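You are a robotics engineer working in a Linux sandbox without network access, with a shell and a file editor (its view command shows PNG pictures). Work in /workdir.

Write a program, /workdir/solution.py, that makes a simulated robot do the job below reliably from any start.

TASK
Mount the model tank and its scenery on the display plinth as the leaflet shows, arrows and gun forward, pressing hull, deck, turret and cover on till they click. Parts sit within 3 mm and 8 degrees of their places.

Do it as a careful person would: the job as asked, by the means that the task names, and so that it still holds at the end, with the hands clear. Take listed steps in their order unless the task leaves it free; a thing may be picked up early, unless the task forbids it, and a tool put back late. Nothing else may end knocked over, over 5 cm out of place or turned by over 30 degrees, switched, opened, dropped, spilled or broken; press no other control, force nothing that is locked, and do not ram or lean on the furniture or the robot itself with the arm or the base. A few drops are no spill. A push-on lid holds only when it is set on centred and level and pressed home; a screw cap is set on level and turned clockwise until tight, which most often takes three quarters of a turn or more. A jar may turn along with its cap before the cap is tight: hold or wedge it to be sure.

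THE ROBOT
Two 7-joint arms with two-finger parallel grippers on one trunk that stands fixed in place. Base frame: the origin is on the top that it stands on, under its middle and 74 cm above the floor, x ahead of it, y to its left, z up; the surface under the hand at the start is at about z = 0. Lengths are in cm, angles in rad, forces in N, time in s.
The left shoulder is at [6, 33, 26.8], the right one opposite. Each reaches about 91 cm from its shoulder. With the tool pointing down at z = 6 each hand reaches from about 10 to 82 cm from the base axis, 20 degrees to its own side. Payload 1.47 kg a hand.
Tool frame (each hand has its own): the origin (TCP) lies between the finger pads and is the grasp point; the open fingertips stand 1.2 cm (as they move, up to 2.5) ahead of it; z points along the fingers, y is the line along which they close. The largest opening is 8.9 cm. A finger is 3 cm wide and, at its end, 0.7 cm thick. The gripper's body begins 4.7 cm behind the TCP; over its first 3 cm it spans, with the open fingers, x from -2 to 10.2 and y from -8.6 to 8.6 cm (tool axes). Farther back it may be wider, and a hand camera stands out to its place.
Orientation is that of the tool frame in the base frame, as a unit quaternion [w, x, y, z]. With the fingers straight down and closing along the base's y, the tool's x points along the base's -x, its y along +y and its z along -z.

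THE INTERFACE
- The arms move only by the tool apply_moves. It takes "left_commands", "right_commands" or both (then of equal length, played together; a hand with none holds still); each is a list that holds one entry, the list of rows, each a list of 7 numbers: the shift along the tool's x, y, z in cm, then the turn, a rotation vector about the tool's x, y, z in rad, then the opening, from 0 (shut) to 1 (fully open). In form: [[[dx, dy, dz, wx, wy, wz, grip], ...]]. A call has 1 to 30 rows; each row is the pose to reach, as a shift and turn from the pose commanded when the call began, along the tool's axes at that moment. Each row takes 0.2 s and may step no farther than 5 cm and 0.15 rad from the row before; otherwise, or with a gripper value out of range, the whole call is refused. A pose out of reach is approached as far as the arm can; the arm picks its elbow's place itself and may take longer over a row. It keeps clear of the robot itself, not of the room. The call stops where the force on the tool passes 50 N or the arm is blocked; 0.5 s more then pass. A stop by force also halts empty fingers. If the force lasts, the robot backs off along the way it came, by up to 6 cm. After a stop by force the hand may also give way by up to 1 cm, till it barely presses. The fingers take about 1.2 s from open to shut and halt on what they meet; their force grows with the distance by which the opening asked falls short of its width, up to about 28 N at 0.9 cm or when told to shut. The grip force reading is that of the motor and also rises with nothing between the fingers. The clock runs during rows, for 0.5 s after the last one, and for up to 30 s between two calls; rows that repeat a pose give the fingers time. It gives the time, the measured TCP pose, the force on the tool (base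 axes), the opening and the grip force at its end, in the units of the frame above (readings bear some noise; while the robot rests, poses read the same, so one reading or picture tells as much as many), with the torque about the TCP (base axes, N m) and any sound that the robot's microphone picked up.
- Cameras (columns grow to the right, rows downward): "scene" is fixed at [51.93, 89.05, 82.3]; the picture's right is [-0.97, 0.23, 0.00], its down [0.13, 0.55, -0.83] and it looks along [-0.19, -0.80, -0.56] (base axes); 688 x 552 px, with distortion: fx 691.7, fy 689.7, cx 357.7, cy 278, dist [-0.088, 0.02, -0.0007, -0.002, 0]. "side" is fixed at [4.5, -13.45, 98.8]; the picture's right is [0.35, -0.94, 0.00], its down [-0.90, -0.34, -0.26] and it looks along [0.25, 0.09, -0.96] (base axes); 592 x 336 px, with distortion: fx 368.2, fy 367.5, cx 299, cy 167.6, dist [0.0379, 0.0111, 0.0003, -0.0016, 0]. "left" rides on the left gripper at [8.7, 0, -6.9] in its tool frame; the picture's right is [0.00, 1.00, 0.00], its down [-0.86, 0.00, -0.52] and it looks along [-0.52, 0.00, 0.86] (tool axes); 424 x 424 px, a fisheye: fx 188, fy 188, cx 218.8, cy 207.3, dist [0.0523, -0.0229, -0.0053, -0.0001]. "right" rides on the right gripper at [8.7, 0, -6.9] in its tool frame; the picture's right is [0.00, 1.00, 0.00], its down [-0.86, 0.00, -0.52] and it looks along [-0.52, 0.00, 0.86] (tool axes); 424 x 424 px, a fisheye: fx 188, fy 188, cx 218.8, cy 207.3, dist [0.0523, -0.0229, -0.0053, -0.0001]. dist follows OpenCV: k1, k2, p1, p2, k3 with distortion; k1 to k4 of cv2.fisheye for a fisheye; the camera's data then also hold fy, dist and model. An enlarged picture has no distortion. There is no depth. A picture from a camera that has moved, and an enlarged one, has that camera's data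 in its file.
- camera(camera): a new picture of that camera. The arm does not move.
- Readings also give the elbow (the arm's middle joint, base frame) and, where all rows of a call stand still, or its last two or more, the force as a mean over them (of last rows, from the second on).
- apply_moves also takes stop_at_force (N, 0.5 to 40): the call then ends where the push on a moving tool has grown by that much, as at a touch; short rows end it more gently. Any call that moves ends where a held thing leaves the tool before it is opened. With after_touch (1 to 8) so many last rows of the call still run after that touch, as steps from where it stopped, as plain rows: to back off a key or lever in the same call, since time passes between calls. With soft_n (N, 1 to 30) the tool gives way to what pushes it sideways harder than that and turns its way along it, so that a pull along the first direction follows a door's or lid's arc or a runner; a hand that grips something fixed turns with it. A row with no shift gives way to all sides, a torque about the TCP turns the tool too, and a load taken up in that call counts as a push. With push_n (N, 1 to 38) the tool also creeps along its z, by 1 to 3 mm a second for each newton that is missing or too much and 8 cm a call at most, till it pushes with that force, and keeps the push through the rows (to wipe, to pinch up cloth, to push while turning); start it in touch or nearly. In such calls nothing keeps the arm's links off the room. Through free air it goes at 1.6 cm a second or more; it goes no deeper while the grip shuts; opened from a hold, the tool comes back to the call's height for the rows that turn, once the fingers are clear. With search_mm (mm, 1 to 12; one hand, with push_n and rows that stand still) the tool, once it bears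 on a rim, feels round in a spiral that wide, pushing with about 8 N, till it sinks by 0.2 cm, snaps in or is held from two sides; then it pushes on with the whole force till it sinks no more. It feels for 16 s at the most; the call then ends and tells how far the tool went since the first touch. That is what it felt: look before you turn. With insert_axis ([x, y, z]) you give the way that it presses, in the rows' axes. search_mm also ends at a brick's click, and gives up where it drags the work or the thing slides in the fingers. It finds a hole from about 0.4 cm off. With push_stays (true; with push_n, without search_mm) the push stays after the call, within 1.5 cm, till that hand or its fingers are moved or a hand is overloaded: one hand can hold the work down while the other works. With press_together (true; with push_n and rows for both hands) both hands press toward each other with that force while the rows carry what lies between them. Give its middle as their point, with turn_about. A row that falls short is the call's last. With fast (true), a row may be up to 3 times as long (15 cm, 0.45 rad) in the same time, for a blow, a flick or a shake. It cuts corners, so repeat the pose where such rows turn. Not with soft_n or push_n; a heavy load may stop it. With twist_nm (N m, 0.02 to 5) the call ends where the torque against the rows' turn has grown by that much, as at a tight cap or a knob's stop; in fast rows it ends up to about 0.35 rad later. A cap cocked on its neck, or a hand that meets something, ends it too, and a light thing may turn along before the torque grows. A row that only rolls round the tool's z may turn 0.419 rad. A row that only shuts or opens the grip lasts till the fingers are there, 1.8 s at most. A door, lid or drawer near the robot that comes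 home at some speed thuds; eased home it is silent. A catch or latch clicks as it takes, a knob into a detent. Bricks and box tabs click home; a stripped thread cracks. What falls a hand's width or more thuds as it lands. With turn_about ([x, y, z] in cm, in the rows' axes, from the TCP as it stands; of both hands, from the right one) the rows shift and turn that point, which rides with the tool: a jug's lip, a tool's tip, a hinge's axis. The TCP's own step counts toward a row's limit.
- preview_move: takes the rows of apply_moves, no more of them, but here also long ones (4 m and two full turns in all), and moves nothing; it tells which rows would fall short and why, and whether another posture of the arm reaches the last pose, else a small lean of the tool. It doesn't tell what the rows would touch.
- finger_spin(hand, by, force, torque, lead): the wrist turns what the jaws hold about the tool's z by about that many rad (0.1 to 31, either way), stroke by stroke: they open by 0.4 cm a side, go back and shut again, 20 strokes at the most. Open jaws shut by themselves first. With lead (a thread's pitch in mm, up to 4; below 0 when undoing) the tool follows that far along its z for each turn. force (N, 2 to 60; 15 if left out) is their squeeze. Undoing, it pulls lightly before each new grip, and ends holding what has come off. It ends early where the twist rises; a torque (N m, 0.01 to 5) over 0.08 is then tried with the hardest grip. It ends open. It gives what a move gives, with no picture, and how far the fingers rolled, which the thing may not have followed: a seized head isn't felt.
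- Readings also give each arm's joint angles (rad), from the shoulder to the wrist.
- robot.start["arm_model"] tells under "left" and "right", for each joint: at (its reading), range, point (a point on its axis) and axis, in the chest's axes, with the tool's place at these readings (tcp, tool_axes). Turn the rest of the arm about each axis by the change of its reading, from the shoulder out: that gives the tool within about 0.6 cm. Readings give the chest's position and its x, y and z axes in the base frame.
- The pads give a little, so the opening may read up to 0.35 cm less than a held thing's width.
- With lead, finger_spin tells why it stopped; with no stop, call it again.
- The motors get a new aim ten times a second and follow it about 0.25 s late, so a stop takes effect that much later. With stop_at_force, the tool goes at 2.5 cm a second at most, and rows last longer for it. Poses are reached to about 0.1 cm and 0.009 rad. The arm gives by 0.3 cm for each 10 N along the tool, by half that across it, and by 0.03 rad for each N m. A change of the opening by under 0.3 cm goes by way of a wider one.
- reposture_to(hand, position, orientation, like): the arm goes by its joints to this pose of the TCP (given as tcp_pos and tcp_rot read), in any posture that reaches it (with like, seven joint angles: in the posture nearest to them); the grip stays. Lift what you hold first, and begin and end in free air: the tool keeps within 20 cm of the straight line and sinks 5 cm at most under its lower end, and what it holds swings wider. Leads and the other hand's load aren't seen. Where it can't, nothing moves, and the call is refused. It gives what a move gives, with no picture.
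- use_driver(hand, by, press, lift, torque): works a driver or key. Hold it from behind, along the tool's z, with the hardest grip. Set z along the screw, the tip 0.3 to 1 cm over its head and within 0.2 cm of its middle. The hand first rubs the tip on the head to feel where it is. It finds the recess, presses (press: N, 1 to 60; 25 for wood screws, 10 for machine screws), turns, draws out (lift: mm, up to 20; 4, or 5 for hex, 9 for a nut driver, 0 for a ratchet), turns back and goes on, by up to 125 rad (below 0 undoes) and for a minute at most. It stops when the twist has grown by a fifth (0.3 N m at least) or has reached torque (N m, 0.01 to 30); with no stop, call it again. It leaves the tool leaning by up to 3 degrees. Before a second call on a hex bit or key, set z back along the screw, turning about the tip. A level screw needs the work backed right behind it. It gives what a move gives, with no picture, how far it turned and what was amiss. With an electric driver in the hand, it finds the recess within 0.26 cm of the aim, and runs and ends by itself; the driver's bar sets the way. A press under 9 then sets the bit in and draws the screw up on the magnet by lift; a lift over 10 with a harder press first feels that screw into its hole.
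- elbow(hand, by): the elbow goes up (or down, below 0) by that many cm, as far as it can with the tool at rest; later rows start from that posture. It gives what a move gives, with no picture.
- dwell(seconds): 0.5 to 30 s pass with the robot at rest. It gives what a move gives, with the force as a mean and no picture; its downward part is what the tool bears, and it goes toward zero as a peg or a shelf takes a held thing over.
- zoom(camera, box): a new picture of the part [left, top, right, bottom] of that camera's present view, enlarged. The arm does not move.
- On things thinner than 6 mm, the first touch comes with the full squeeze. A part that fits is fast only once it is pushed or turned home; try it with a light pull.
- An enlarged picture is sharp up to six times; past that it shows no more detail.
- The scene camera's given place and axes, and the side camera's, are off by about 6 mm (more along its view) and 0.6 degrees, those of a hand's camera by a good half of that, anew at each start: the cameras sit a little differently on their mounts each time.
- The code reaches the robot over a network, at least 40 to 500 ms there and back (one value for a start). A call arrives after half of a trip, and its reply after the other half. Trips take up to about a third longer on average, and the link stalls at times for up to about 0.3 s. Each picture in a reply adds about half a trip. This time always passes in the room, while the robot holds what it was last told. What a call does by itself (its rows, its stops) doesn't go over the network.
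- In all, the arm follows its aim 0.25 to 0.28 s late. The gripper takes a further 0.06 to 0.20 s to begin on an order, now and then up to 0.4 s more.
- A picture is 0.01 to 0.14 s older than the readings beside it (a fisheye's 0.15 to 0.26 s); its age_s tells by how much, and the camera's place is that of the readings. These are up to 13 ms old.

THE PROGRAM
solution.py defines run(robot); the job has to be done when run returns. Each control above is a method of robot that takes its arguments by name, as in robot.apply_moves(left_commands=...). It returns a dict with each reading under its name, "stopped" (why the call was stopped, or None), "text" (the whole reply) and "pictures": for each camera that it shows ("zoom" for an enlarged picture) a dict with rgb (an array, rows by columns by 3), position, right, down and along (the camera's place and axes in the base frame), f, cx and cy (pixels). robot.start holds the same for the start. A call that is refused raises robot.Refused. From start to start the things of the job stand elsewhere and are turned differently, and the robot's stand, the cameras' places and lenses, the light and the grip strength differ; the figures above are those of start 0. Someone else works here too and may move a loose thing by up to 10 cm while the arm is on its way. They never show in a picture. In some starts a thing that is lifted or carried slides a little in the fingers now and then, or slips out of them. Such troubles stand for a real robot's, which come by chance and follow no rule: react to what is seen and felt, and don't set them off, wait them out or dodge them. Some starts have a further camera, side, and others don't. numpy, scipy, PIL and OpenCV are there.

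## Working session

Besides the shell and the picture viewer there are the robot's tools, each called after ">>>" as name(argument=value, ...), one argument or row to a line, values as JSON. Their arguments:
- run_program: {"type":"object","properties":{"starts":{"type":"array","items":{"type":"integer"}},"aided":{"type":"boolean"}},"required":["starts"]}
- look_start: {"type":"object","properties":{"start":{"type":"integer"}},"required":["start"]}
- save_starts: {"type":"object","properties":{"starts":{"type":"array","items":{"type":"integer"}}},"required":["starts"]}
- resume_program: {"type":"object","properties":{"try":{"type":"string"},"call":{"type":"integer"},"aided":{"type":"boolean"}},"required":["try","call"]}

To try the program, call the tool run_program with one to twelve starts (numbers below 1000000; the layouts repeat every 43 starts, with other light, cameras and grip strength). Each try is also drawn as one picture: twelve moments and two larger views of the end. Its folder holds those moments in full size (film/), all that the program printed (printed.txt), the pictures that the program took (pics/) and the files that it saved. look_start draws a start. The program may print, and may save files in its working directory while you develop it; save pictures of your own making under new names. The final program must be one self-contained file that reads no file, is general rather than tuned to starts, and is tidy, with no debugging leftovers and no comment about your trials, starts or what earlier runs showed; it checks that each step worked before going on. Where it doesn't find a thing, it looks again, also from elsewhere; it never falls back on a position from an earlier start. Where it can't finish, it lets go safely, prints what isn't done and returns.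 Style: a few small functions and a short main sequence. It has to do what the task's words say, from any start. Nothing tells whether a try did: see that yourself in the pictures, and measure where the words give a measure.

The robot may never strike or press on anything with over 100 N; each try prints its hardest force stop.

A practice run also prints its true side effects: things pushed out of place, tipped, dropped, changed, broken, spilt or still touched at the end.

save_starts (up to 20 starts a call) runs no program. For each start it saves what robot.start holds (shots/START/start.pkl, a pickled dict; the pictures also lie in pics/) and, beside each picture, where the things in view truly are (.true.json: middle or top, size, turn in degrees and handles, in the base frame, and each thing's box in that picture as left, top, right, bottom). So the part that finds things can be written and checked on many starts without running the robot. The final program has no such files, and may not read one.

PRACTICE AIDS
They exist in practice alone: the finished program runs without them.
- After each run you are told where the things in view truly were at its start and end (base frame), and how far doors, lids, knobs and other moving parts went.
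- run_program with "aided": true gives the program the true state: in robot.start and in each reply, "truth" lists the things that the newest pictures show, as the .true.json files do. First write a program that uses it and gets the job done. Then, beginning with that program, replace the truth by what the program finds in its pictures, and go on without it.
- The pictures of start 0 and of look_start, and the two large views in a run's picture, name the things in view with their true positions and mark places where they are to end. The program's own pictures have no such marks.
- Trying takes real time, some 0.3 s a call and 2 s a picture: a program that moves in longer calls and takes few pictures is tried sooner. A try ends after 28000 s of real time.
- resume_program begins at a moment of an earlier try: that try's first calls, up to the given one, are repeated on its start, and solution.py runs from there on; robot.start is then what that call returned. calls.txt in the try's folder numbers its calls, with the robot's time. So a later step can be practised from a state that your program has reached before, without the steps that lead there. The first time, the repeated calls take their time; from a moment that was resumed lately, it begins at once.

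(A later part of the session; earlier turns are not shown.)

```bash
cd /workdir/dev; cat src/4_*.py src/5_*.py
```

```text
# ---------------------------------------------------------------- finding by colour

OPPONENTS = np.array([[0.25, 2.4, 0.6], [0.25, -3.3, 0.6], [0.25, 0.9, -1.2]], np.float32)


def signature(rgb):
    """Brightness, redness and yellowness on a log scale, with strong ones damped; all are zero for the table."""
    signs = np.log((rgb + 0.1) / 1.1) @ OPPONENTS
    return signs / np.sqrt(1 + 0.4 * (signs ** 2).sum(-1, keepdims=True))


def overhead(view, part, grid, cell):
    """The signatures at a level grid of points, and how well each of them is seen."""
    pixels = view.project(grid).astype(np.float32)
    blur = 0.01 + 0.3 * np.median(norm(np.diff(pixels, axis=0), axis=2))
    rgb = cv2.remap(cv2.GaussianBlur(view.rgb, (0, 0), blur), pixels, None, cv2.INTER_LINEAR)
    seen = cv2.remap(1 - view.hidden, pixels, None, cv2.INTER_NEAREST).astype(np.float32)
    table = cv2.morphologyEx(rgb[..., 2], cv2.MORPH_CLOSE, np.ones((int(8 / cell) | 1,) * 2))
    signs = signature(rgb / np.maximum(table, 0.45)[..., None])
    if part.clear:  # all that shows of it is a thin rim and a faint green tinge
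        rim = cv2.morphologyEx(signs[..., 0], cv2.MORPH_BLACKHAT, np.ones((int(1 / cell) | 1,) * 2))
        tinge = np.median(np.r_[0, signs[seen > 0, 1]]) - cv2.medianBlur(signs[..., 1], 5)
        signs = np.dstack([-0.35 * np.clip((rim - 0.012) / 0.04, 0, 1),
                           np.float32(np.interp(tinge, (0.01, 0.03, 0.1, 0.15), (0, -0.18, -0.18, 0))),
                           0.3 * norm(signs, axis=2)])
    else:           # hues that the part does not have count less
        hues = signature(np.float32([colour for _, colour in part.paints]))
        kinship = (signs @ hues.T / norm(hues, axis=1)).max(2) / (norm(signs, axis=2) + 1e-6)
        signs *= np.clip(4 * kinship - 2.7, 0.55, 1)[..., None]
    backdrop = cv2.remap(view.backdrop, pixels, None, cv2.INTER_NEAREST, borderValue=TABLE)
    before = (backdrop != TABLE).any(2)     # there, only a change from the expected colour to the part's counts
    hue, behind = signature(np.float32(part.colour)), signature(backdrop[before])
    apart = norm(hue - behind, axis=1) + 1e-6
    share = (norm(signs[before] - behind, axis=1) - norm(signs[before] - hue, axis=1)) / apart
    signs[before] = np.outer(np.clip(0.5 + share, 0, 1), hue)
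    seen[before] *= (apart > 0.17) & (not part.clear)
    return signs * seen[..., None], seen


def drawing(view, part, pose, middle, radius, cell):
    """How the part at that pose would look on the grid round `middle`, and the area that it spans."""
    eye, count = view.eye, 2 * radius + 1
    rgb, area = np.ones((3 * count, 3 * count, 3), np.float32), np.zeros((count, count), np.float32)
    for piece, colour in part.paints:
        rays = moved(pose, piece) - eye
        cells = (eye + rays * (middle[2] - eye[2]) / rays[:, 2:] - middle)[:, :2] / cell + radius
        fill(rgb, 3 * cells + 1, colour)
        fill(area, cells, 1)
    margin = cv2.getStructuringElement(cv2.MORPH_ELLIPSE, (2 * int(1.3 / cell) + 1,) * 2)
    return signature(cv2.blur(rgb, (5, 5))[1::3, 1::3]), cv2.dilate(area, margin)


def matches(views, part, poses, reach):
    """Slides drawings of the part at these poses over the table. Yields likeness (up to 1) and pose, best first."""
    middle = np.r_[poses[0][:2, 3], moved(poses[0], part.pieces[-1])[:, 2].mean()]
    size = norm(np.vstack(part.pieces), axis=1).max() + 2
    cell = 0.25 if reach[0] > 10 else size / 60
    radius = int(size / cell)
    xs, ys = (np.arange(-int(r / cell) - radius, int(r / cell) + radius + 1) * cell for r in reach)
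    likeness = np.zeros((len(poses), len(ys) - 2 * radius, len(xs) - 2 * radius), np.float32)
    for view in views:
        signs, seen = overhead(view, part, middle + np.stack(np.meshgrid(xs, ys, 0), -1)[:, :, 0], cell)
        weights = np.dstack([0.3 + 0.7 * seen, (signs ** 2).sum(2)])
        for k, pose in enumerate(poses):
            drawn, area = drawing(view, part, pose, middle, radius, cell)
            likeness[k] += (2 * cv2.matchTemplate(signs, drawn, cv2.TM_CCORR)
                            / cv2.matchTemplate(weights, np.dstack([(drawn ** 2).sum(2), area]), cv2.TM_CCORR))
    while True:
        k, j, i = np.unravel_index(likeness.argmax(), likeness.shape)
        yield likeness[k, j, i] / len(views), shifted(poses[k], xs[i + radius], ys[j + radius], 0)
        likeness[:, max(0, j - radius):j + radius, max(0, i - radius):i + radius] = 0


def settled(views, part, pose):
    """The best match that is found by raising and tilting the part from that pose."""
    changes = np.array(list(product((0, -1, 1), repeat=4))) * (0.5, 0.25, 0.17, 0.1)
    for step in (1, 1, 1, 0.5, 0.5, 0.25):
        poses = [frame(z=z) @ pose @ nudge([0, 0, 0, *turn]) for z, *turn in step * changes]
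        likeness, pose = next(matches(views, part, [p for p in poses if moved(p, part.points)[:, 2].min() > -0.2], (1, 1)))
    return likeness, pose


def shows_top(views, part, pose):
    """Tells whether the mark on the part's top is there."""
    mark, colour = part.paints[len(part.pieces)]
    due, shares = signature(np.float32(colour)) - signature(np.float32(part.colour)), []
    for view in views:
        fitted, signs = fit(view, part, pose), signature(view.rgb)
        on_mark, on_body = (signs[view.mask([moved(fitted, piece)]) > 0] for piece in (mark, part.pieces[0]))
        shares.append((on_mark.mean(0) - np.median(on_body, axis=0)) @ due / (due @ due))
    return np.mean(shares) > 0.35


def all_ways(part, place, levels=(0,), turns=72):
    """The poses in which the part may lie at that place."""
    return [frame(*place, level, turn * 2 * pi / turns) @ rest
            for level in levels for rest in part.rests() for turn in range(turns)]


def sweep(view, part):
    """The likeliest places of the part in the strip of the table under a lookout."""
    return matches([view], part, all_ways(part, (28, view.eye[1] - 3), turns=48), (32, 17))


# ---------------------------------------------------------------- the arms

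FULL_OPENING = 8.9
BASES = {"left": np.array([6, 33]), "right": np.array([6, -33])}
PARKED = {"left": (44, 48, 46, 0, 0), "right": (14, -70, 30, -1.4, 0)}
EASY_JOINTS = [0, -0.3, 0, 2.1, 0, 1.3, 0]
POSTS, POST_RADIUS = [(0, 0), *BASES.values()], 6.5     # the robot's mast and columns
LANE = 31           # x of the free lane between the robot and the leaflet
LEAFLET_FOOT = 43   # the leaflet is taken to lean back from here unless a part shows that there is more room
CARRY = 7.4         # hand and load travel this high, above all parts

PROFILE = [(3.7, -15), (3, -9), (2.4, -4.8), (0, -4.8), (-2.4, -4.8), (-2.7, -7), (-3, -10), (-3.7, -15), (-4.5, -22)]
BODY = mirrored(*[(x, y, z) for x, z in PROFILE for y in (0, 2.6, 5.2)],                       # the gripper's housing,
                (-5.7, 1.6, -8.4), (-5.7, 0, -8.4), (-5.7, 1.6, -12),                          # its plug
                (9.8, 2, -6.7), (9.8, 0, -6.7), (11, 2, -8.8), (7, 1.5, -7), (4.5, 1.5, -7))   # and its camera


def fingertip(opening):
    """How far the fingertips stand ahead of the TCP."""
    return sqrt(5.5 ** 2 - (opening / 2 - 0.9) ** 2) - 3


def fingers(opening):
    tip, half = fingertip(opening), opening / 2
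    profile = [(half, tip), (half + 0.35, tip), (half + 0.7, tip), (half + 1.15, tip - 0.9), (half + 1.6, tip - 1.8),
               (half + 2.5, -1.5), (5.2 + 0.4 * opening, -4), (half, -2), (half, 0)]
    finger = np.array([(x, y, z) for x in np.linspace(-1.5, 1.5, 7) for y, z in profile])
    return [finger, finger * [1, -1, 1]]


def hand_points(opening):
    return np.vstack([*fingers(opening), BODY])


def room_gaps(points, foot=LEAFLET_FOOT):
    """How far the points keep from the robot's posts and the leaflet."""
    leaflet = (foot + 0.7 * points[:, 2] - points[:, 0]).min()
    return np.array([leaflet, *(norm(points[:, :2] - post, axis=1).min() - POST_RADIUS for post in POSTS)])


def room_cost(points, foot=LEAFLET_FOOT):
    return np.maximum(0, 1 - room_gaps(points, foot)) @ (2, 2, 3, 3)


def above(pose, shape, height=CARRY):
    """The pose raised till all of the shape that rides on the tool is at least that high."""
    return raised(pose, max(0, height - moved(hand_frame(pose), shape)[:, 2].min()))


class Arm:
    def __init__(self, robot, side):
        self.robot, self.side, self.base = robot, side, BASES[side]
        self.lens = robot.start["pictures"][side]
        self.white = np.median(self.lens["rgb"][-55:-25, 180:260], axis=(0, 1))     # the gripper's white body
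        self.mount_error, self.calibrated = np.zeros(6), False
        self.bias = np.eye(4)       # from the TCP's reading to where the camera's data put it
        self.grip, self.clicks = 1.0, 0     # clicks counts the catches that took, less those that gave way
        self.load, self.hold = None, None   # the held part and its frame in the tool's
        self.tried = []             # the frames at which it has set out to grip
        self.stalls, self.tangled = 0, False    # how often it has fallen short, and whether it just has
        self.locate(robot.start)

    def locate(self, reply):
        """Takes the hand's pose from the readings alone."""
        self.read(reply)
        self.aim = self.at          # the commanded frame, from which rows count
        self.doubt = 0.01           # its variance
        self.pose = hand_pose(self.at)
        roll = reply[f"{self.side}_joint angles"][6]
        wound = self.azimuth(self.pose) + (roll if self.side == "left" else -roll)
        self.pose[3] = wound + wrap(self.pose[3] - wound)

    def read(self, reply):
        w, *vector = reply[f"{self.side}_tcp_rot"]
        self.at = nudge([*reply[f"{self.side}_tcp_pos"], *Rotation.from_quat([*vector, w]).as_rotvec()]) @ self.bias
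        self.opening = float(np.clip(reply[f"{self.side}_width"], 0, FULL_OPENING))
        self.elbow_height = reply[f"{self.side}_elbow"][2]
        self.clicks += str(reply.get("heard")).count("snap") - str(reply.get("heard")).count("pop")

    def shape(self):
        """Points of the hand and its load, in the tool frame."""
        return np.vstack([hand_points(self.opening), *self.load_pieces()])

    def load_pieces(self):
        return [moved(self.hold, piece) for piece in self.load.solids] if self.load else []

    def wrist(self, pose):
        """Where the wrist is from the shoulder."""
        x, y, z, yaw, tilt = pose
        return np.r_[(x, y) - self.base, z - 26.8] + 24.7 * np.r_[-sin(tilt) * cos(yaw), -sin(tilt) * sin(yaw), cos(tilt)]

    def azimuth(self, pose):
        return atan2(*self.wrist(pose)[1::-1])

    def unwound(self, pose):
        """The same pose, with its yaw counted so that the wrist is turned by less than half a turn."""
        return np.r_[pose[:3], self.azimuth(pose) + wrap(pose[3] - self.azimuth(pose)), pose[4]]

    def strain(self, pose):
        """Grows as the pose folds, stretches or twists the arm, or lays it against the mast or a column."""
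        wrist, twist = self.wrist(pose), abs(pose[3] - self.azimuth(pose))
        mast = norm(self.base + wrist[:2] * np.clip(-self.base @ wrist[:2] / (wrist[:2] @ wrist[:2]), 0, 1))
        other = norm(wrist[:2] + (0, 2 * self.base[1]))
        column = min(norm(0.64 * pose[:2] + 0.36 * (self.base + wrist[:2]) - base) for base in BASES.values())
        excess = np.maximum(0, (21 - norm(wrist[:2]), norm(wrist) - 64, 10 * (twist - 2.4),
                                13 - mast, 23 - other, 3 * (13 - column)))
        return 0.3 * excess @ excess + 0.1 * twist

    def distrust(self, hand):
        """Grows with each stall of the arm, and with each earlier try to grip at that frame."""
        return 1.5 * (self.stalls + sum(norm((hand - earlier) * (8, 8, 8, 0.5)) < 1.2 for earlier in self.tried))

    def easy_near(self, pose):
        """The pose, shifted as little as it takes to make it easy and clear of the room."""
        def cost(shift):
            trial = pose + shift
            return 0.2 * norm(shift) + self.strain(trial) + 3 * room_cost(moved(hand_frame(trial), shape))

        shape = self.shape()
        return pose + min(((x, y, 0, 0, 0) for x, y in product(range(-21, 22, 3), repeat=2)), key=cost)

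    def route(self, start, goal, shape):
        """Poses that lead up, across and down to the goal, by way of the lane where that is clearer."""
        goal, level = self.unwound(goal), min(max(start[2], goal[2]), 24)
        twists = [pose[3] - self.azimuth(pose) for pose in (start, goal)]

        def across(*vias):
            corners = np.array([start[:2], *vias, goal[:2]])
            poses = np.linspace(start, goal, 7)
            poses[:, 2] = np.maximum(poses[:, 2], level)
            for axis in (0, 1):
                poses[:, axis] = np.interp(range(7), np.linspace(0, 6, len(corners)), corners[:, axis])
            for pose in poses:
                pose[3] = np.clip(pose[3], *(self.azimuth(pose) + np.r_[min(-2.5, *twists), max(2.5, *twists)]))
            return poses

        def cost(poses):
            worst = max(self.strain(pose) + 3 * room_cost(moved(hand_frame(pose), shape)) for pose in poses)
            return worst + 0.02 * norm(np.diff(poses[:, :2], axis=0), axis=1).sum()

        ways = [across(), across((LANE, (start[1] + goal[1]) / 2)), across((LANE, start[1]), (LANE, goal[1]))]
        return [*min(ways, key=cost), goal]

    def rows(self, poses):
        rows, last = [], np.array([0, 0, 0, 1.0])
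        for pose in poses:
            step = inv(self.aim) @ hand_frame(pose)
            turn = Rotation.from_matrix(step[:3, :3]).as_quat()
            last = turn if turn @ last > 0 else -turn
            vector = last[:3] * 2 * atan2(norm(last[:3]), last[3]) / (norm(last[:3]) + 1e-12)
            rows.append([float(value) for value in (*step[:3, 3], *vector, self.grip)])
        return {f"{self.side}_commands": [rows]}

    def reaches(self, poses):
        try:
            return "every row is in reach" in self.robot.preview_move(**self.rows(poses))["text"]
        except self.robot.Refused:
            return False

    def play(self, poses, **limits):
        """One call of rows. Tells whether it was stopped on the way."""
        reply = self.robot.apply_moves(**self.rows(poses), **limits)
        self.read(reply)
        nearest = min(poses, key=lambda pose: norm(hand_frame(pose) - self.at))
        self.track(nearest if reply["stopped"] else poses[-1], "push_n" in limits)
        if self.load and self.opening < self.grip * FULL_OPENING + 0.1:
            part, self.load = self.load, None
            part.pose = frame(*self.pose[:2])
            raise Setback(f"the {part.name} slipped out of the fingers")
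        if any("out of reach" in key for key in reply) and not reply["stopped"] and norm(self.pose - poses[-1]) > 0.3:
            self.stalls, self.tangled = self.stalls + 1, True
            raise Setback(f"the {self.side} arm fell short")
        return bool(reply["stopped"])

    def track(self, expected, crept=False):
        """Updates the commanded frame, weighing where it should be against where the hand has landed."""
        miss = difference(hand_pose(self.at), expected)
        astray = crept or norm(miss[:3]) > 0.3 or norm(miss[3:]) > 0.02
        self.doubt += astray + (0.003 * norm(expected - self.pose)) ** 2 + 0.012 ** 2
        trust = self.doubt / (self.doubt + 0.05 ** 2)
        self.doubt *= 1 - trust
        self.aim = hand_frame(expected) @ nudge(trust * change_of(inv(hand_frame(expected)) @ self.at))
        self.pose = expected + miss * astray

    def move(self, *goals, step=4.0, **limits):
        """Goes through the goals in straight lines and comes to rest. Tells whether it was stopped."""
        poses = [self.pose]
        for goal in goals:
            change = goal - poses[-1]
            count = int(max(norm(change[:3]) / step, norm(change[3:]) / 0.13)) + 1
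            poses.extend(np.linspace(poses[-1], goal, count + 1)[1:])
        poses = poses[1:] + poses[-1:] * 2
        return any(self.play(poses[i:i + 30], **limits) for i in range(0, len(poses), 30))

    def untangle(self):
        """Goes by its joints to an easy posture over the lane."""
        with suppress(Setback):
            self.move(above(self.pose, self.shape(), CARRY + 6))
        self.tangled = False
        self.locate(self.robot.reposture_to(hand=self.side, position=[LANE + 3, 0.8 * float(self.base[1]), 28],
                                            orientation=[0, 1, 0, 0], like=EASY_JOINTS))

    def travel(self, goal):
        if self.tangled:
            self.untangle()
        if self.elbow_height < 41:
            self.read(self.robot.elbow(hand=self.side, by=20))
        if self.move(*self.route(self.pose, np.array(goal, float), self.shape())):
            raise Setback(f"the {self.side} arm was stopped on its way")

    def rise(self):
        self.move(above(self.pose, self.shape()), step=1.5)

    def touch(self, goal, force=1.5):
        """Creeps toward the goal till the hand bears on something. Gives its height over the goal."""
        self.move(raised(goal, -0.3), step=0.05, stop_at_force=force)
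        return self.at[2, 3] - goal[2]

    def push(self, poses, force):
        """Goes through the poses while it pushes down."""
        self.play(poses, push_n=force, insert_axis=(-self.aim[2, :3]).tolist())

    def wiggle(self, centre, radii, force):
        """Pushes down lightly while it goes round the centre in a spiral."""
        spiral = [centre[:2] + radius * np.r_[cos(0.7 * i), sin(0.7 * i)] for i, radius in enumerate([*radii, 0, 0])]
        self.push([np.r_[place, self.pose[2], centre[3:]] for place in spiral], force)

    def park(self):
        self.travel(PARKED[self.side])

    def open(self, opening=FULL_OPENING):
        before, self.grip = self.grip, min(1.0, opening / FULL_OPENING)
        if self.grip != before:
            self.read(self.robot.apply_moves(**{f"{self.side}_commands": [[[0, 0, 0, 0, 0, 0, self.grip]]]}))

    def ease(self):
        """Eases the shut fingers to a grip that suits a small part."""
        self.open(max(self.opening - 0.55, 0.6 * self.opening))

    def release(self):
        self.load = None
        self.open(self.opening + 0.8)
        self.rise()

    def abandon(self):
        """Lowers the load where it is and lets go."""
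        self.move(raised(self.pose, -moved(self.at, self.shape())[:, 2].min()), step=0.3, stop_at_force=3)
        self.release()

    def look(self, points=None):
        """A new picture, enlarged round the points if any are given."""
        if points is None:
            picture = self.robot.camera(camera=self.side)["pictures"][self.side]
        else:
            edges = zoom_box(self.lens, self.at @ MOUNT @ nudge(self.mount_error), points)
            picture = self.robot.zoom(camera=self.side, box=edges)["pictures"]["zoom"]
        view = View(picture, self.white, self.mount_error)
        opaque = fingers(self.opening) + ([] if self.load and self.load.clear else self.load_pieces())
        view.hide([moved(view.hand, piece) for piece in opaque])
        offset = nudge(change_of(inv(self.at) @ view.hand))
        self.bias, self.at, self.aim = self.bias @ offset, self.at @ offset, self.aim @ offset
        return view
```

```bash
cd /workdir/dev; cat src/6_*.py
```

```text
# ---------------------------------------------------------------- ways to carry a part

TILTS = np.radians([0, 12, -12, 22, -22, 32, -30, 42])
EDGE = 0.8      # how far from its edge a part is held to be tipped over


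@dataclass(eq=False)
class Carry:
    """One way to take a part somewhere."""
    grip: np.ndarray    # the hand's frame in the part's
    width: float        # zero where the shut fingers drag the part
    goal: np.ndarray    # the part's frame at the end
    cost: float

    def opening(self, play=1.6):
        return self.width and self.width + play


def upright(pose):
    return pose[2, 2] > 0.7


def on_side(pose):
    return abs(pose[2, 2]) <= 0.7


def level_under(part, pose):
    """The level frame under the part; if that lies on its side, x points toward its top."""
    heading = pose[:2, 2] if on_side(pose) else pose[:2, 0]
    return frame(*moved(pose, (0, 0, 1))[:2], moved(pose, part.points)[:, 2].min(), atan2(*heading[::-1]))


def grasp(height, width, yaw, tilt):
    """The hand's frame over the origin, with the lowest finger corner at that height."""
    return hand_frame((0, 0, height + 1.5 * abs(sin(tilt)) + fingertip(width) * cos(tilt), yaw, tilt))


def span(part, grip):
    return np.ptp(moved(inv(grip), part.points)[:, 1])


def seatings(part, plinth):
    """The ways to carry a standing part to its seat."""
    return [Carry(grasp(part.grip, part.width, yaw, tilt), part.width, plinth @ frame(*part.seat, seat_yaw - yaw), 6 * abs(tilt))
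            for (yaw, seat_yaw), tilt in product(part.ways, TILTS)]


def rightings(part, pose):
    """The ways to stand a lying part up: the hand comes in low, grips it and swings over.

    A part that is upside down is set on its end, leaning so that it tips onto its foot.
    """
    middle, turn = moved(pose, (0, 0, part.grip if part.clicks else 1.2)), np.arccos(max(pose[2, 2], -0.38))
    for side, lean in product([0] if on_side(pose) else [0, pi], np.radians([64, 56])):
        level = level_under(part, pose) @ frame(yaw=side)
        goal = level @ frame(pitch=-turn) @ inv(level) @ pose
        goal[:3, 3] += level[:3, 3] - level_under(part, goal)[:3, 3]
        hand = hand_frame((*middle, atan2(-level[1, 0], -level[0, 0]), lean))
        width = span(part, inv(pose) @ hand)
        slide = 1.5 - (middle[2] - level[2, 3] - 0.12) / sin(lean)
        if goal[2, 3] < 6:      # not on the tip of the gun
            yield Carry(inv(pose) @ hand @ frame(slide, 0, -fingertip(width)), width, goal, 4.5 - 4 * lean)


def shifts(part, goals):
    """The ways to carry the part, as it lies, to one of these (cost, frame) pairs."""
    lie = inv(level_under(part, part.pose)) @ part.pose
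    height = 3.6 if part.clear else max(0.12, moved(lie, box(0, part.width, part.grip, 2 * part.grip))[:, 2].min())
    for yaw, tilt in product(np.arange(0, 2 * pi, pi if on_side(lie) and not part.clicks else pi / 2), TILTS):
        usual = not on_side(lie) and abs(sin(yaw)) < 0.5
        across = moved(frame(yaw=-yaw) @ lie, part.solids[0] if part.clicks else part.points)[:, 1]
        width = part.width if usual else np.ptp(across)
        if span(part, inv(lie) @ frame(yaw=yaw)) < 7:
            grip = inv(lie) @ grasp(height, width, yaw, tilt) @ frame(y=-(across.min() + across.max()) / 2)
            yield from (Carry(grip, width, goal, cost + 6 * abs(tilt) + 0.5 * (not usual)) for cost, goal in goals)


def poke(spot, yaw, tilt, corner):
    """The hand's frame with the front (1) or rear (-1) corner of the shut fingers on the spot."""
    return hand_frame((*spot, yaw, tilt)) @ frame(-1.5 * corner, 0, -fingertip(0))


def drags(part, goals):
    """The ways to drag the part by its top to one of these (cost, frame) pairs."""
    top, length = moved(part.pose, part.points)[:, 2].max(), np.ptp(part.solids[0][:, 0])
    for along, yaw, tilt in product((0, -0.33, 0.33), np.arange(8) * pi / 4, np.radians([12, -22, 42])):
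        spot = moved(part.pose, (along * length, 0, part.points[:, 2].mean()))[:2]
        grip = inv(part.pose) @ poke((*spot, top), yaw, tilt, -np.sign(tilt))
        for cost, goal in goals:
            leading = along * part.pose[:3, 0] @ (goal - part.pose)[:3, 3]
            yield Carry(grip, 0, goal, cost + 2 * abs(tilt) + 7 * abs(along) - leading)


def tippings(part, pose):
    """The ways to tip a long part from its side onto its foot, by dragging its upper edge over."""
    top, length = moved(pose, part.points)[:, 2].max(), np.ptp(part.solids[0][:, 0])
    goal = frame(*-(top + EDGE) * pose[:2, 2], EDGE - top) @ pose
    for corner, along in product((1, -1), (0, -0.2, 0.2)):
        spot = moved(pose, (along * length, 0, EDGE))[:2]
        yield Carry(inv(pose) @ poke((*spot, top), atan2(*corner * pose[1::-1, 2]), 0, corner), 0, goal, abs(along))


def gap(points, solid):
    """How far the points keep from the box round a solid; below zero if they enter it."""
    return np.maximum(solid.min(0) - points, points - solid.max(0)).max(1).min()
```

```bash
cd /workdir/dev; cat src/7_*.py
```

```text
# ---------------------------------------------------------------- the job

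LOOKOUTS = (-60, -38, -16, 6, 28)   # y of the camera in the views that cover the table
SPREAD = 64                         # how far apart in y parts of this kit may lie
ASIDE = (-2, 13), (9, 22), (-8, 16)  # y of the camera from a part in the two views that inspect it
SIGHTS = [(2.3, -2, 0, 10), (0.8, -4, 8, 14), (0.8, -4, -8, 14), (0, -1, 0, 10), (-0.8, -4, 8, 14), (-2.3, -2, 0, 10)]
SPIRALS = np.linspace(0.05, 0.17, 18), np.linspace(0.12, 0.35, 28)


def lookout(y):
    return np.array([27, np.clip(y, LOOKOUTS[0], LOOKOUTS[-1] + 2) - 8.7, 27, pi / 2, 0])


class Job:
    def __init__(self, robot):
        self.robot = robot
        self.left, self.right = self.arms = [Arm(robot, side) for side in ("left", "right")]
        self.plinth, *self.parts = self.kit = make_kit()
        self.arm = self.left            # the one at work
        self.bare = self.plinth.paints
        self.seats = {}                 # the mounted parts and their frames on the plinth
        self.unsure = False             # the scenery is due for a look, being complete or after a mishap
        self.places = []                # where parts lay at first
        self.searches = 0

    def use(self, arm):
        """Parks the other arm, so that this one has the table to itself."""
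        if self.arm is not arm:
            self.arm.park()
            self.arm = arm

    def waiting(self):
        return [part for part in self.parts if part not in self.seats]

    def model(self, without=None):
        """The paints of the plinth and of what is mounted on it."""
        return self.bare + [(moved(seat, piece), colour) for part, seat in self.seats.items() if part is not without
                            for piece, colour in part.paints]

    def others(self, part):
        """The rest of the kit, with the poses."""
        poses = {other: other.pose for other in self.kit if other is not part and other.pose is not None}
        return poses | {other: self.plinth.pose @ seat for other, seat in self.seats.items() if other is not part}

    def note_mounted(self, part, seat):
        self.seats[part] = seat
        self.plinth.paints = self.model()
        self.unsure = not part.clicks and all(other.clicks for other in self.waiting())
        part.tries = self.left.stalls = self.right.stalls = 0

    # ------------------------------------------------------------ looking

    def look_out(self, y):
        self.use(self.right)
        self.arm.open()
        self.arm.travel(lookout(y))

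    def look(self, part, points=None):
        """A new view in which to seek the part."""
        view = self.arm.look(points)
        if part is not self.plinth and not self.plinth.lost:
            for piece, colour in self.model(without=part):
                fill(view.backdrop, view.project(moved(self.plinth.pose, piece)), colour)
        return view

    def survey(self):
        """Notes where each part seems to be, and then makes sure."""
        for y in LOOKOUTS:
            self.look_out(y)
            view = self.arm.look()
            for part in self.kit:
                likeness, pose = next(sweep(view, part))
                if likeness > part.likeness:
                    part.likeness, part.pose = likeness, pose
        for part in sorted(self.kit, key=lambda part: part.pose[1, 3]):
            if self.among_kit(part.pose):
                part.likeness, part.pose = self.inspect(part, part.pose[:2, 3])
                if part.likeness > part.par:
                    part.known, part.lost = True, False
                    self.places.append(part.pose[:2, 3])

    def among_kit(self, pose):
        return all(abs(pose[1, 3] - y) < SPREAD for _, y in self.places)

    def inspect(self, part, place):
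        """The part's likeness and pose near that place, from enlarged views from two sides."""
        radius, reach, views = part.radius + 1.5, max(2, part.radius / 2), []
        for y in sorted(place[1] + np.array(ASIDE[self.searches % 3]), key=lambda y: norm(lookout(y) - self.arm.pose)):
            self.look_out(y)
            views.append(self.look(part, lathe((radius, 0), (radius, reach)) + (*place, 0)))
        likeness, pose = next(matches(views, part, all_ways(part, place), (reach, reach)))
        tops = {there[2, 3] + solid[:, 2].max() for other, there in self.others(part).items() if other.radius > 4
                for solid in other.solids if gap(moved(inv(there), [(*place, there[2, 3] + 1)]), solid) < part.radius + 1}
        if part.known and tops:
            starts = (likeness, pose), next(matches(views, part, all_ways(part, place, tops, 36), (3, 3)))
            better, perched = settled(views, part, max(starts, key=lambda start: start[0])[1])
            if better > likeness and moved(perched - pose, part.points)[:, 2].mean() > 0.55:
                return better, perched
        if part.known and part.ways is ONE_WAY and upright(pose) and likeness > 0.8 and not shows_top(views, part, pose):
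            pose = pose @ part.lying(0, 180)
        return likeness, pose

    def guesses(self, part):
        """Places where the part may be, beginning near where it was. Each search looks from other lookouts."""
        self.searches += 1
        for y in sorted(np.add(LOOKOUTS, 7 * (self.searches % 3 - 1)), key=lambda y: abs(y - 3 - part.pose[1, 3])):
            self.look_out(y)
            for likeness, pose in islice(sweep(self.look(part), part), 3):
                taken = any(not other.lost and other.likeness > likeness and other is not self.plinth
                            and gap(moved(inv(there), [pose[:3, 3]]), other.points) < 0.1
                            for other, there in self.others(part).items())
                if likeness > 0.55 * part.par and not taken and (self.among_kit(pose) or part.was_near(pose)):
                    yield pose[:2, 3]
        if part.known:
            yield part.pose[:2, 3]

    def find(self, part):
        """Searches the table for the part. Near where it was, a poorer match does if there is no good one."""
        finds = []
        for place in self.guesses(part):
            likeness, pose = self.inspect(part, place)
            merit = likeness / part.par + 0.1 * part.was_near(pose)
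            if merit > (0.75 if part.was_near(pose) else 0.93):
                finds.append((merit, likeness, pose))
            if merit > 1:
                break
        if not finds:
            raise Setback(f"the {part.name} did not turn up in any view")
        _, part.likeness, part.pose = max(finds, key=lambda find: find[0])
        part.known, part.lost = True, False

    def hide_mounted(self, view):
        view.hide([moved(self.plinth.pose @ seat, piece) for part, seat in self.seats.items() for piece in part.pieces])
        return view

    def measure(self, part):
        """Measures the part from where the hand is."""
        view = self.look(part, moved(part.pose, np.vstack(part.pieces)))
        turns = [shifted(part.pose, 0, 0, turn) for turn in np.radians([0] if part.ways is ANY_WAY else range(-8, 9, 2))]
        likeness, pose = next(matches([view], part, turns, (2.5, 2.5)))
        part.lost = likeness < min(part.par, part.likeness) - 0.3 or norm(pose[:2, 3] - part.pose[:2, 3]) > 1.8
        if part.lost:
            raise Setback(f"the {part.name} was no longer there")
        if part.on_table():
            fits = [fit(self.hide_mounted(view), part, start) for start in (pose, part.pose)]
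            pose = max(fits, key=lambda fitted: support(view, part, fitted))
        part.pose = pose

    def in_seat(self, part):
        pose = self.plinth.pose @ self.seats[part]
        return next(matches([self.look(part, moved(pose, part.points))], part, [pose], (0.3, 0.3)))[0] > 0.38

    def review(self):
        """Looks whether the scenery is still in its seats. What is not has to be mounted again."""
        missing = [part for part in self.seats if not part.clicks]
        for aside in (*ASIDE[0], ASIDE[2][0]):
            if missing:
                self.look_out(self.plinth.pose[1, 3] + aside)
                self.measure(self.plinth)
                missing = [part for part in missing if not self.in_seat(part)]
        for part in missing:
            part.pose, part.lost = self.plinth.pose @ self.seats.pop(part), True
        self.plinth.paints, self.unsure = self.model(), False

    def calibrate(self):
        """Finds how the arm's camera sits, from views of the plinth from several sides."""
        arm, middle, views = self.arm, self.plinth.pose[:2, 3], []
        arm.open()
        for twist, *place in SIGHTS[::1 if arm.pose[3] > arm.azimuth(arm.pose) else -1]:
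            yaw = atan2(*(middle - arm.base)[::-1]) + twist
            sight = arm.easy_near(np.r_[moved(frame(*middle, 0, yaw), place), yaw, 0])
            if arm.reaches(arm.route(arm.pose, sight, arm.shape())):
                arm.travel(sight)
                views.append(self.hide_mounted(arm.look(moved(self.plinth.pose, self.plinth.points))))
        if len(views) < 4:
            arm.stalls += 1
            raise Setback(f"the {arm.side} arm could not look at the plinth from all sides")
        pose = fit_mount(views, self.plinth, self.plinth.pose)
        if min(support(view, self.plinth, pose) for view in views) < 0.35:
            arm.mount_error[:] = 0
            self.plinth.lost = True
            raise Setback("the views of the plinth do not agree")
        self.plinth.pose, arm.calibrated = pose, True

    # ------------------------------------------------------------ planning

    def crowding(self, part, hand, opening):
        """Grows as the hand at that frame comes near the room or other parts."""
        points = moved(hand, hand_points(opening))
        cost = room_cost(points, max(LEAFLET_FOOT, hand[0, 3] + 3)) + 20 * max(0, 0.6 - moved(hand, BODY)[:, 2].min())
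        for other, pose in self.others(part).items():
            if norm(pose[:2, 3] - hand[:2, 3]) < 35:
                room = min(gap(moved(inv(pose), points), solid) for solid in other.solids)
                cost += max(0, 1 - room) + 40 * np.clip(-room, 0, 0.25)
        return cost

    def ranked(self, part, pose, carries):
        """The carries of the part from that pose by either arm, as (cost, arm, carry), easiest first."""
        options = []
        for carry in carries:
            ends = pose @ carry.grip, carry.goal @ carry.grip
            cost = carry.cost + sum(self.crowding(part, end, carry.opening(play)) for end, play in zip(ends, (1.6, 0.8)))
            for arm in self.arms:
                strain = sum(arm.strain(arm.unwound(hand_pose(end))) for end in ends)
                options.append((cost + strain + 0.8 * (arm is self.left) + arm.distrust(ends[0]), arm, carry))
        return sorted(options, key=lambda option: option[0])

    def choose(self, part, carries, limit):
        """Puts the arm to work that can do one of the carries most easily, and gives that carry, if any."""
        for cost, arm, carry in self.ranked(part, part.pose, carries)[:20]:
            if cost < limit:
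                self.use(arm)
                if not arm.calibrated:
                    self.calibrate()
                pick, place = (arm.unwound(hand_pose(end @ carry.grip)) for end in (part.pose, carry.goal))
                empty = hand_points(carry.opening())
                loaded = np.vstack([empty, moved(inv(carry.grip), part.points)])
                across = arm.route(above(pick, loaded), above(place, loaded), loaded) if carry.width else []
                arm.open(carry.opening())
                beyond = pick + np.r_[0.02 * (arm.base - pick[:2]), -0.5, 0, 0]
                if arm.reaches([*arm.route(arm.pose, above(pick, empty), empty), beyond, *across, raised(place, -0.3)]):
                    return carry

    def onward(self, part, pose):
        """The carries that take the part on from that pose: to its seat, or first onto its foot."""
        if upright(pose):
            return seatings(part, self.plinth.pose)
        if on_side(pose) and part.clicks:
            return [carry for carry in tippings(part, pose) if self.clearance(part, carry.goal) > 2]
        return list(rightings(part, pose))

    def prospect(self, part, pose):
        """How hard it will be to take the part on from that pose."""
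        options = self.ranked(part, pose, self.onward(part, pose)[::3]) if part.on_table() else [[0]]
        return options[0][0] if options else 30

    def clearance(self, part, pose):
        """How far the part at that pose would keep from everything else."""
        spots = moved(pose, part.spots)
        return min(*room_gaps(spots, LEAFLET_FOOT + 4),
                   *(gap(moved(inv(there), spots), solid) for other, there in self.others(part).items() for solid in other.solids))

    def handy_places(self, part):
        """Free places among those of the kit from which the part is easy to take on, as (cost, frame)."""
        lie = inv(level_under(part, part.pose)) @ part.pose
        poses = [frame(*(one + other) / 2, 0, turn * pi / 4) @ lie
                 for one, other in combinations_with_replacement(self.places, 2) for turn in range(8)]
        poses.sort(key=lambda pose: 0.15 * abs(pose[0, 3] - LANE) - min(self.clearance(part, pose), 7))
        options = [(self.prospect(part, pose), pose) for pose in poses[:60] if self.clearance(part, pose) > 1]
        return sorted(options, key=lambda option: option[0])[:8]

    def open_places(self, part):
        """Places near the part, with more room, to which it can slide, as (cost, frame)."""
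        options = []
        for turn in np.arange(16) * pi / 8:
            way = [shifted(part.pose, far * cos(turn), far * sin(turn), 0) for far in np.linspace(0, 6, 5)]
            rooms = np.array([self.clearance(part, pose) for pose in way])
            blocked = np.maximum(0, min(rooms[0], 0.5) - rooms).sum()
            outward = norm(way[-1][:2, 3] - np.mean(self.places, axis=0))
            cramped = max(0, 4 - rooms[-1]) + 0.5 * max(0, 12 - room_gaps(moved(way[-1], part.spots))[1:].min())
            options.append((10 * blocked + cramped + 0.3 * min(20, self.prospect(part, way[-1])) + 0.1 * outward, way[-1]))
        return sorted(options, key=lambda option: option[0])[:5]

    # ------------------------------------------------------------ handling

    def aim(self, part, carry):
        """The hand's pose on the part."""
        return self.arm.pose + difference(hand_pose(part.pose @ carry.grip), self.arm.pose)

    def approach(self, part, carry):
        """Brings the hand down to just over its pose on the part."""
        arm = self.arm
        arm.tried.append(part.pose @ carry.grip)
        arm.travel(above(self.aim(part, carry), arm.shape()))
        self.measure(part)
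        arm.move(above(self.aim(part, carry), arm.shape()))
        if arm.move(raised(self.aim(part, carry), 0.5), step=0.5, stop_at_force=4):
            raise Setback(f"the fingers met something on their way down to the {part.name}")

    def pick(self, part, carry):
        arm = self.arm
        self.approach(part, carry)
        if part.on_table():
            self.measure(part)
        arm.move(self.aim(part, carry), step=0.15, stop_at_force=3)
        arm.open(0)
        slack = 0.4 if part.on_table() and upright(part.pose) else 0.6 * carry.width
        if not carry.width - slack < arm.opening < carry.width + min(slack, 1):
            raise Setback(f"the fingers did not close on the {part.name}")
        shift = (inv(arm.at) @ part.pose - inv(carry.grip))[:3, 3]     # the pads centre and square the part
        arm.ease()
        if arm.move(raised(arm.pose, 0.8), step=0.3, stop_at_force=8):
            raise Setback(f"the {part.name} did not come up")
        if not part.on_table():
            arm.open(0)
            arm.ease()
        arm.load, arm.hold = part, frame(shift[0], 0, shift[2]) @ inv(carry.grip)
        arm.rise()

    def drag(self, part, carry):
        arm, way = self.arm, np.r_[(carry.goal - part.pose)[:3, 3], 0, 0]
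        self.approach(part, carry)
        arm.touch(above(raised(arm.pose, -2), arm.shape(), 0.6))
        arm.push([arm.pose + way * (sin(a), sin(a), 1 - cos(a), 0, 0) for a in np.linspace(0, pi / 2, 28)], 3)
        part.pose, part.lost = carry.goal, True
        arm.rise()

    def put_down(self, goal):
        arm, part = self.arm, self.arm.load
        pose = above(arm.unwound(hand_pose(goal @ inv(arm.hold))), arm.shape(), 0)
        arm.travel(above(pose, arm.shape()))
        if not arm.move(raised(pose, 1), step=0.4, stop_at_force=3):
            arm.touch(pose)
        part.pose, part.lost = goal, True
        arm.release()

    def sink(self, part, home):
        """Feels for the ground beside the pocket, then works the part in. Tells whether it went in."""
        arm, aside = self.arm, home + np.r_[-0.3 * np.sign(part.seat[1]) * self.plinth.pose[:2, 1], 0, 0, 0]
        arm.move(raised(aside, arm.pose[2] - home[2]))
        ground = arm.touch(aside)
        arm.move(raised(aside, ground + 0.25), raised(home, ground + 0.25), step=0.2)
        for radii in (None, *SPIRALS):
            if radii is not None:
                arm.wiggle(home, radii, 2)
            if arm.touch(home) < ground - 0.65 * part.depth:
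                return True
        return False

    def press(self, part, home):
        """Presses on the part's top with the fingertips."""
        arm, top = self.arm, raised(home, part.solids[0][:, 2].max() - part.grip)
        arm.move(raised(top, 1.1), step=1)
        arm.open(part.width - 1.5)
        arm.touch(top, 8)
        arm.move(raised(top, 1.1), step=1)
        arm.open(part.width + 2)

    def click(self, part, home, due):
        """Works the part onto its seat and presses it. Tells whether it clicked, and else grips it again."""
        arm, self.arm.load = self.arm, None
        arm.open(arm.opening - 0.17)    # a light grip lets it settle
        for radii in (None, *SPIRALS):
            if arm.clicks < due and radii is not None:
                arm.wiggle(home, radii, 1.5)
            if arm.clicks < due:
                arm.touch(home, 3)
        arm.open(part.width + 0.8)
        if arm.clicks < due:
            self.press(part, home)
        if arm.clicks < due:
            arm.move(raised(home, 0.15), step=0.3, stop_at_force=3)
            arm.open(0)
            arm.ease()
            arm.load = part
        return arm.clicks >= due

    def insert(self, part, seat):
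        def home():
            return arm.unwound(hand_pose(self.plinth.pose @ seat @ inv(arm.hold)))

        arm, due = self.arm, self.arm.clicks + 1
        for _ in range(3):
            sight = above(np.r_[home()[:4], np.clip(home()[4], -0.25, 0.45)], arm.shape())
            arm.travel(sight if sight[4] == home()[4] else arm.easy_near(sight))
            self.measure(self.plinth)
            arm.move(above(home(), arm.shape()))
            if not arm.move(raised(home(), part.depth + 0.9), step=0.4, stop_at_force=3):
                if self.click(part, home(), due) if part.clicks else self.sink(part, home()):
                    self.note_mounted(part, seat)
                    return arm.release()
            arm.rise()
        raise Setback(f"the {part.name} did not go into its seat")

    def advance(self, part):
        """Takes the part to its seat if it can, and else to where that will be easier."""
        plinth = self.plinth.pose
        direct = part.on_table() and self.choose(part, self.onward(part, part.pose), 9)
        carry = (direct or self.choose(part, shifts(part, self.handy_places(part)), 9 if part.on_table() else 18)
                 or self.choose(part, drags(part, self.open_places(part)), 40))
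        if not carry:
            raise Setback(f"no arm can take the {part.name} from where it lies")
        if not carry.width:
            return self.drag(part, carry)
        self.pick(part, carry)
        if direct and upright(part.pose):
            return self.insert(part, inv(plinth) @ carry.goal)
        self.put_down(carry.goal)

    def tackle(self, part):
        """Looks for whatever is in doubt, and goes on with the part if it is still the next one."""
        if not self.places:
            self.survey()
        for thing in self.plinth, part:
            if thing.lost:
                self.find(thing)
        if self.unsure and part.on_table():
            self.review()
        if part is self.waiting()[0]:
            self.advance(part)

    def recover(self, part):
        """Puts back what the hand holds, and gets it clear."""
        part.lost = self.unsure = True
        if self.arm.load:
            self.arm.rise()
            self.put_down(part.pose)
        else:
            self.arm.release()

    def attempt(self, step, *arguments):
        """Tells whether the step went through."""
        try:
            step(*arguments)
        except (Setback, self.robot.Refused) as setback:
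            print(f"Setback: {setback}.")
            return False
        return True

    def work_on(self, part):
        """One try with the part. Tells whether the job can go on."""
        part.tries += 1
        return part.tries <= 14 and (self.attempt(self.tackle, part) or any(self.attempt(self.recover, part) for _ in range(3)))


def run(robot):
    job = Job(robot)
    while job.waiting() and job.work_on(job.waiting()[0]):
        pass
    if job.arm.load:
        job.attempt(job.arm.abandon)
    job.attempt(job.arm.park)
    undone = ", ".join(part.name for part in job.waiting())
    print(f"Not mounted: {undone}." if undone else "All parts are mounted.")
```

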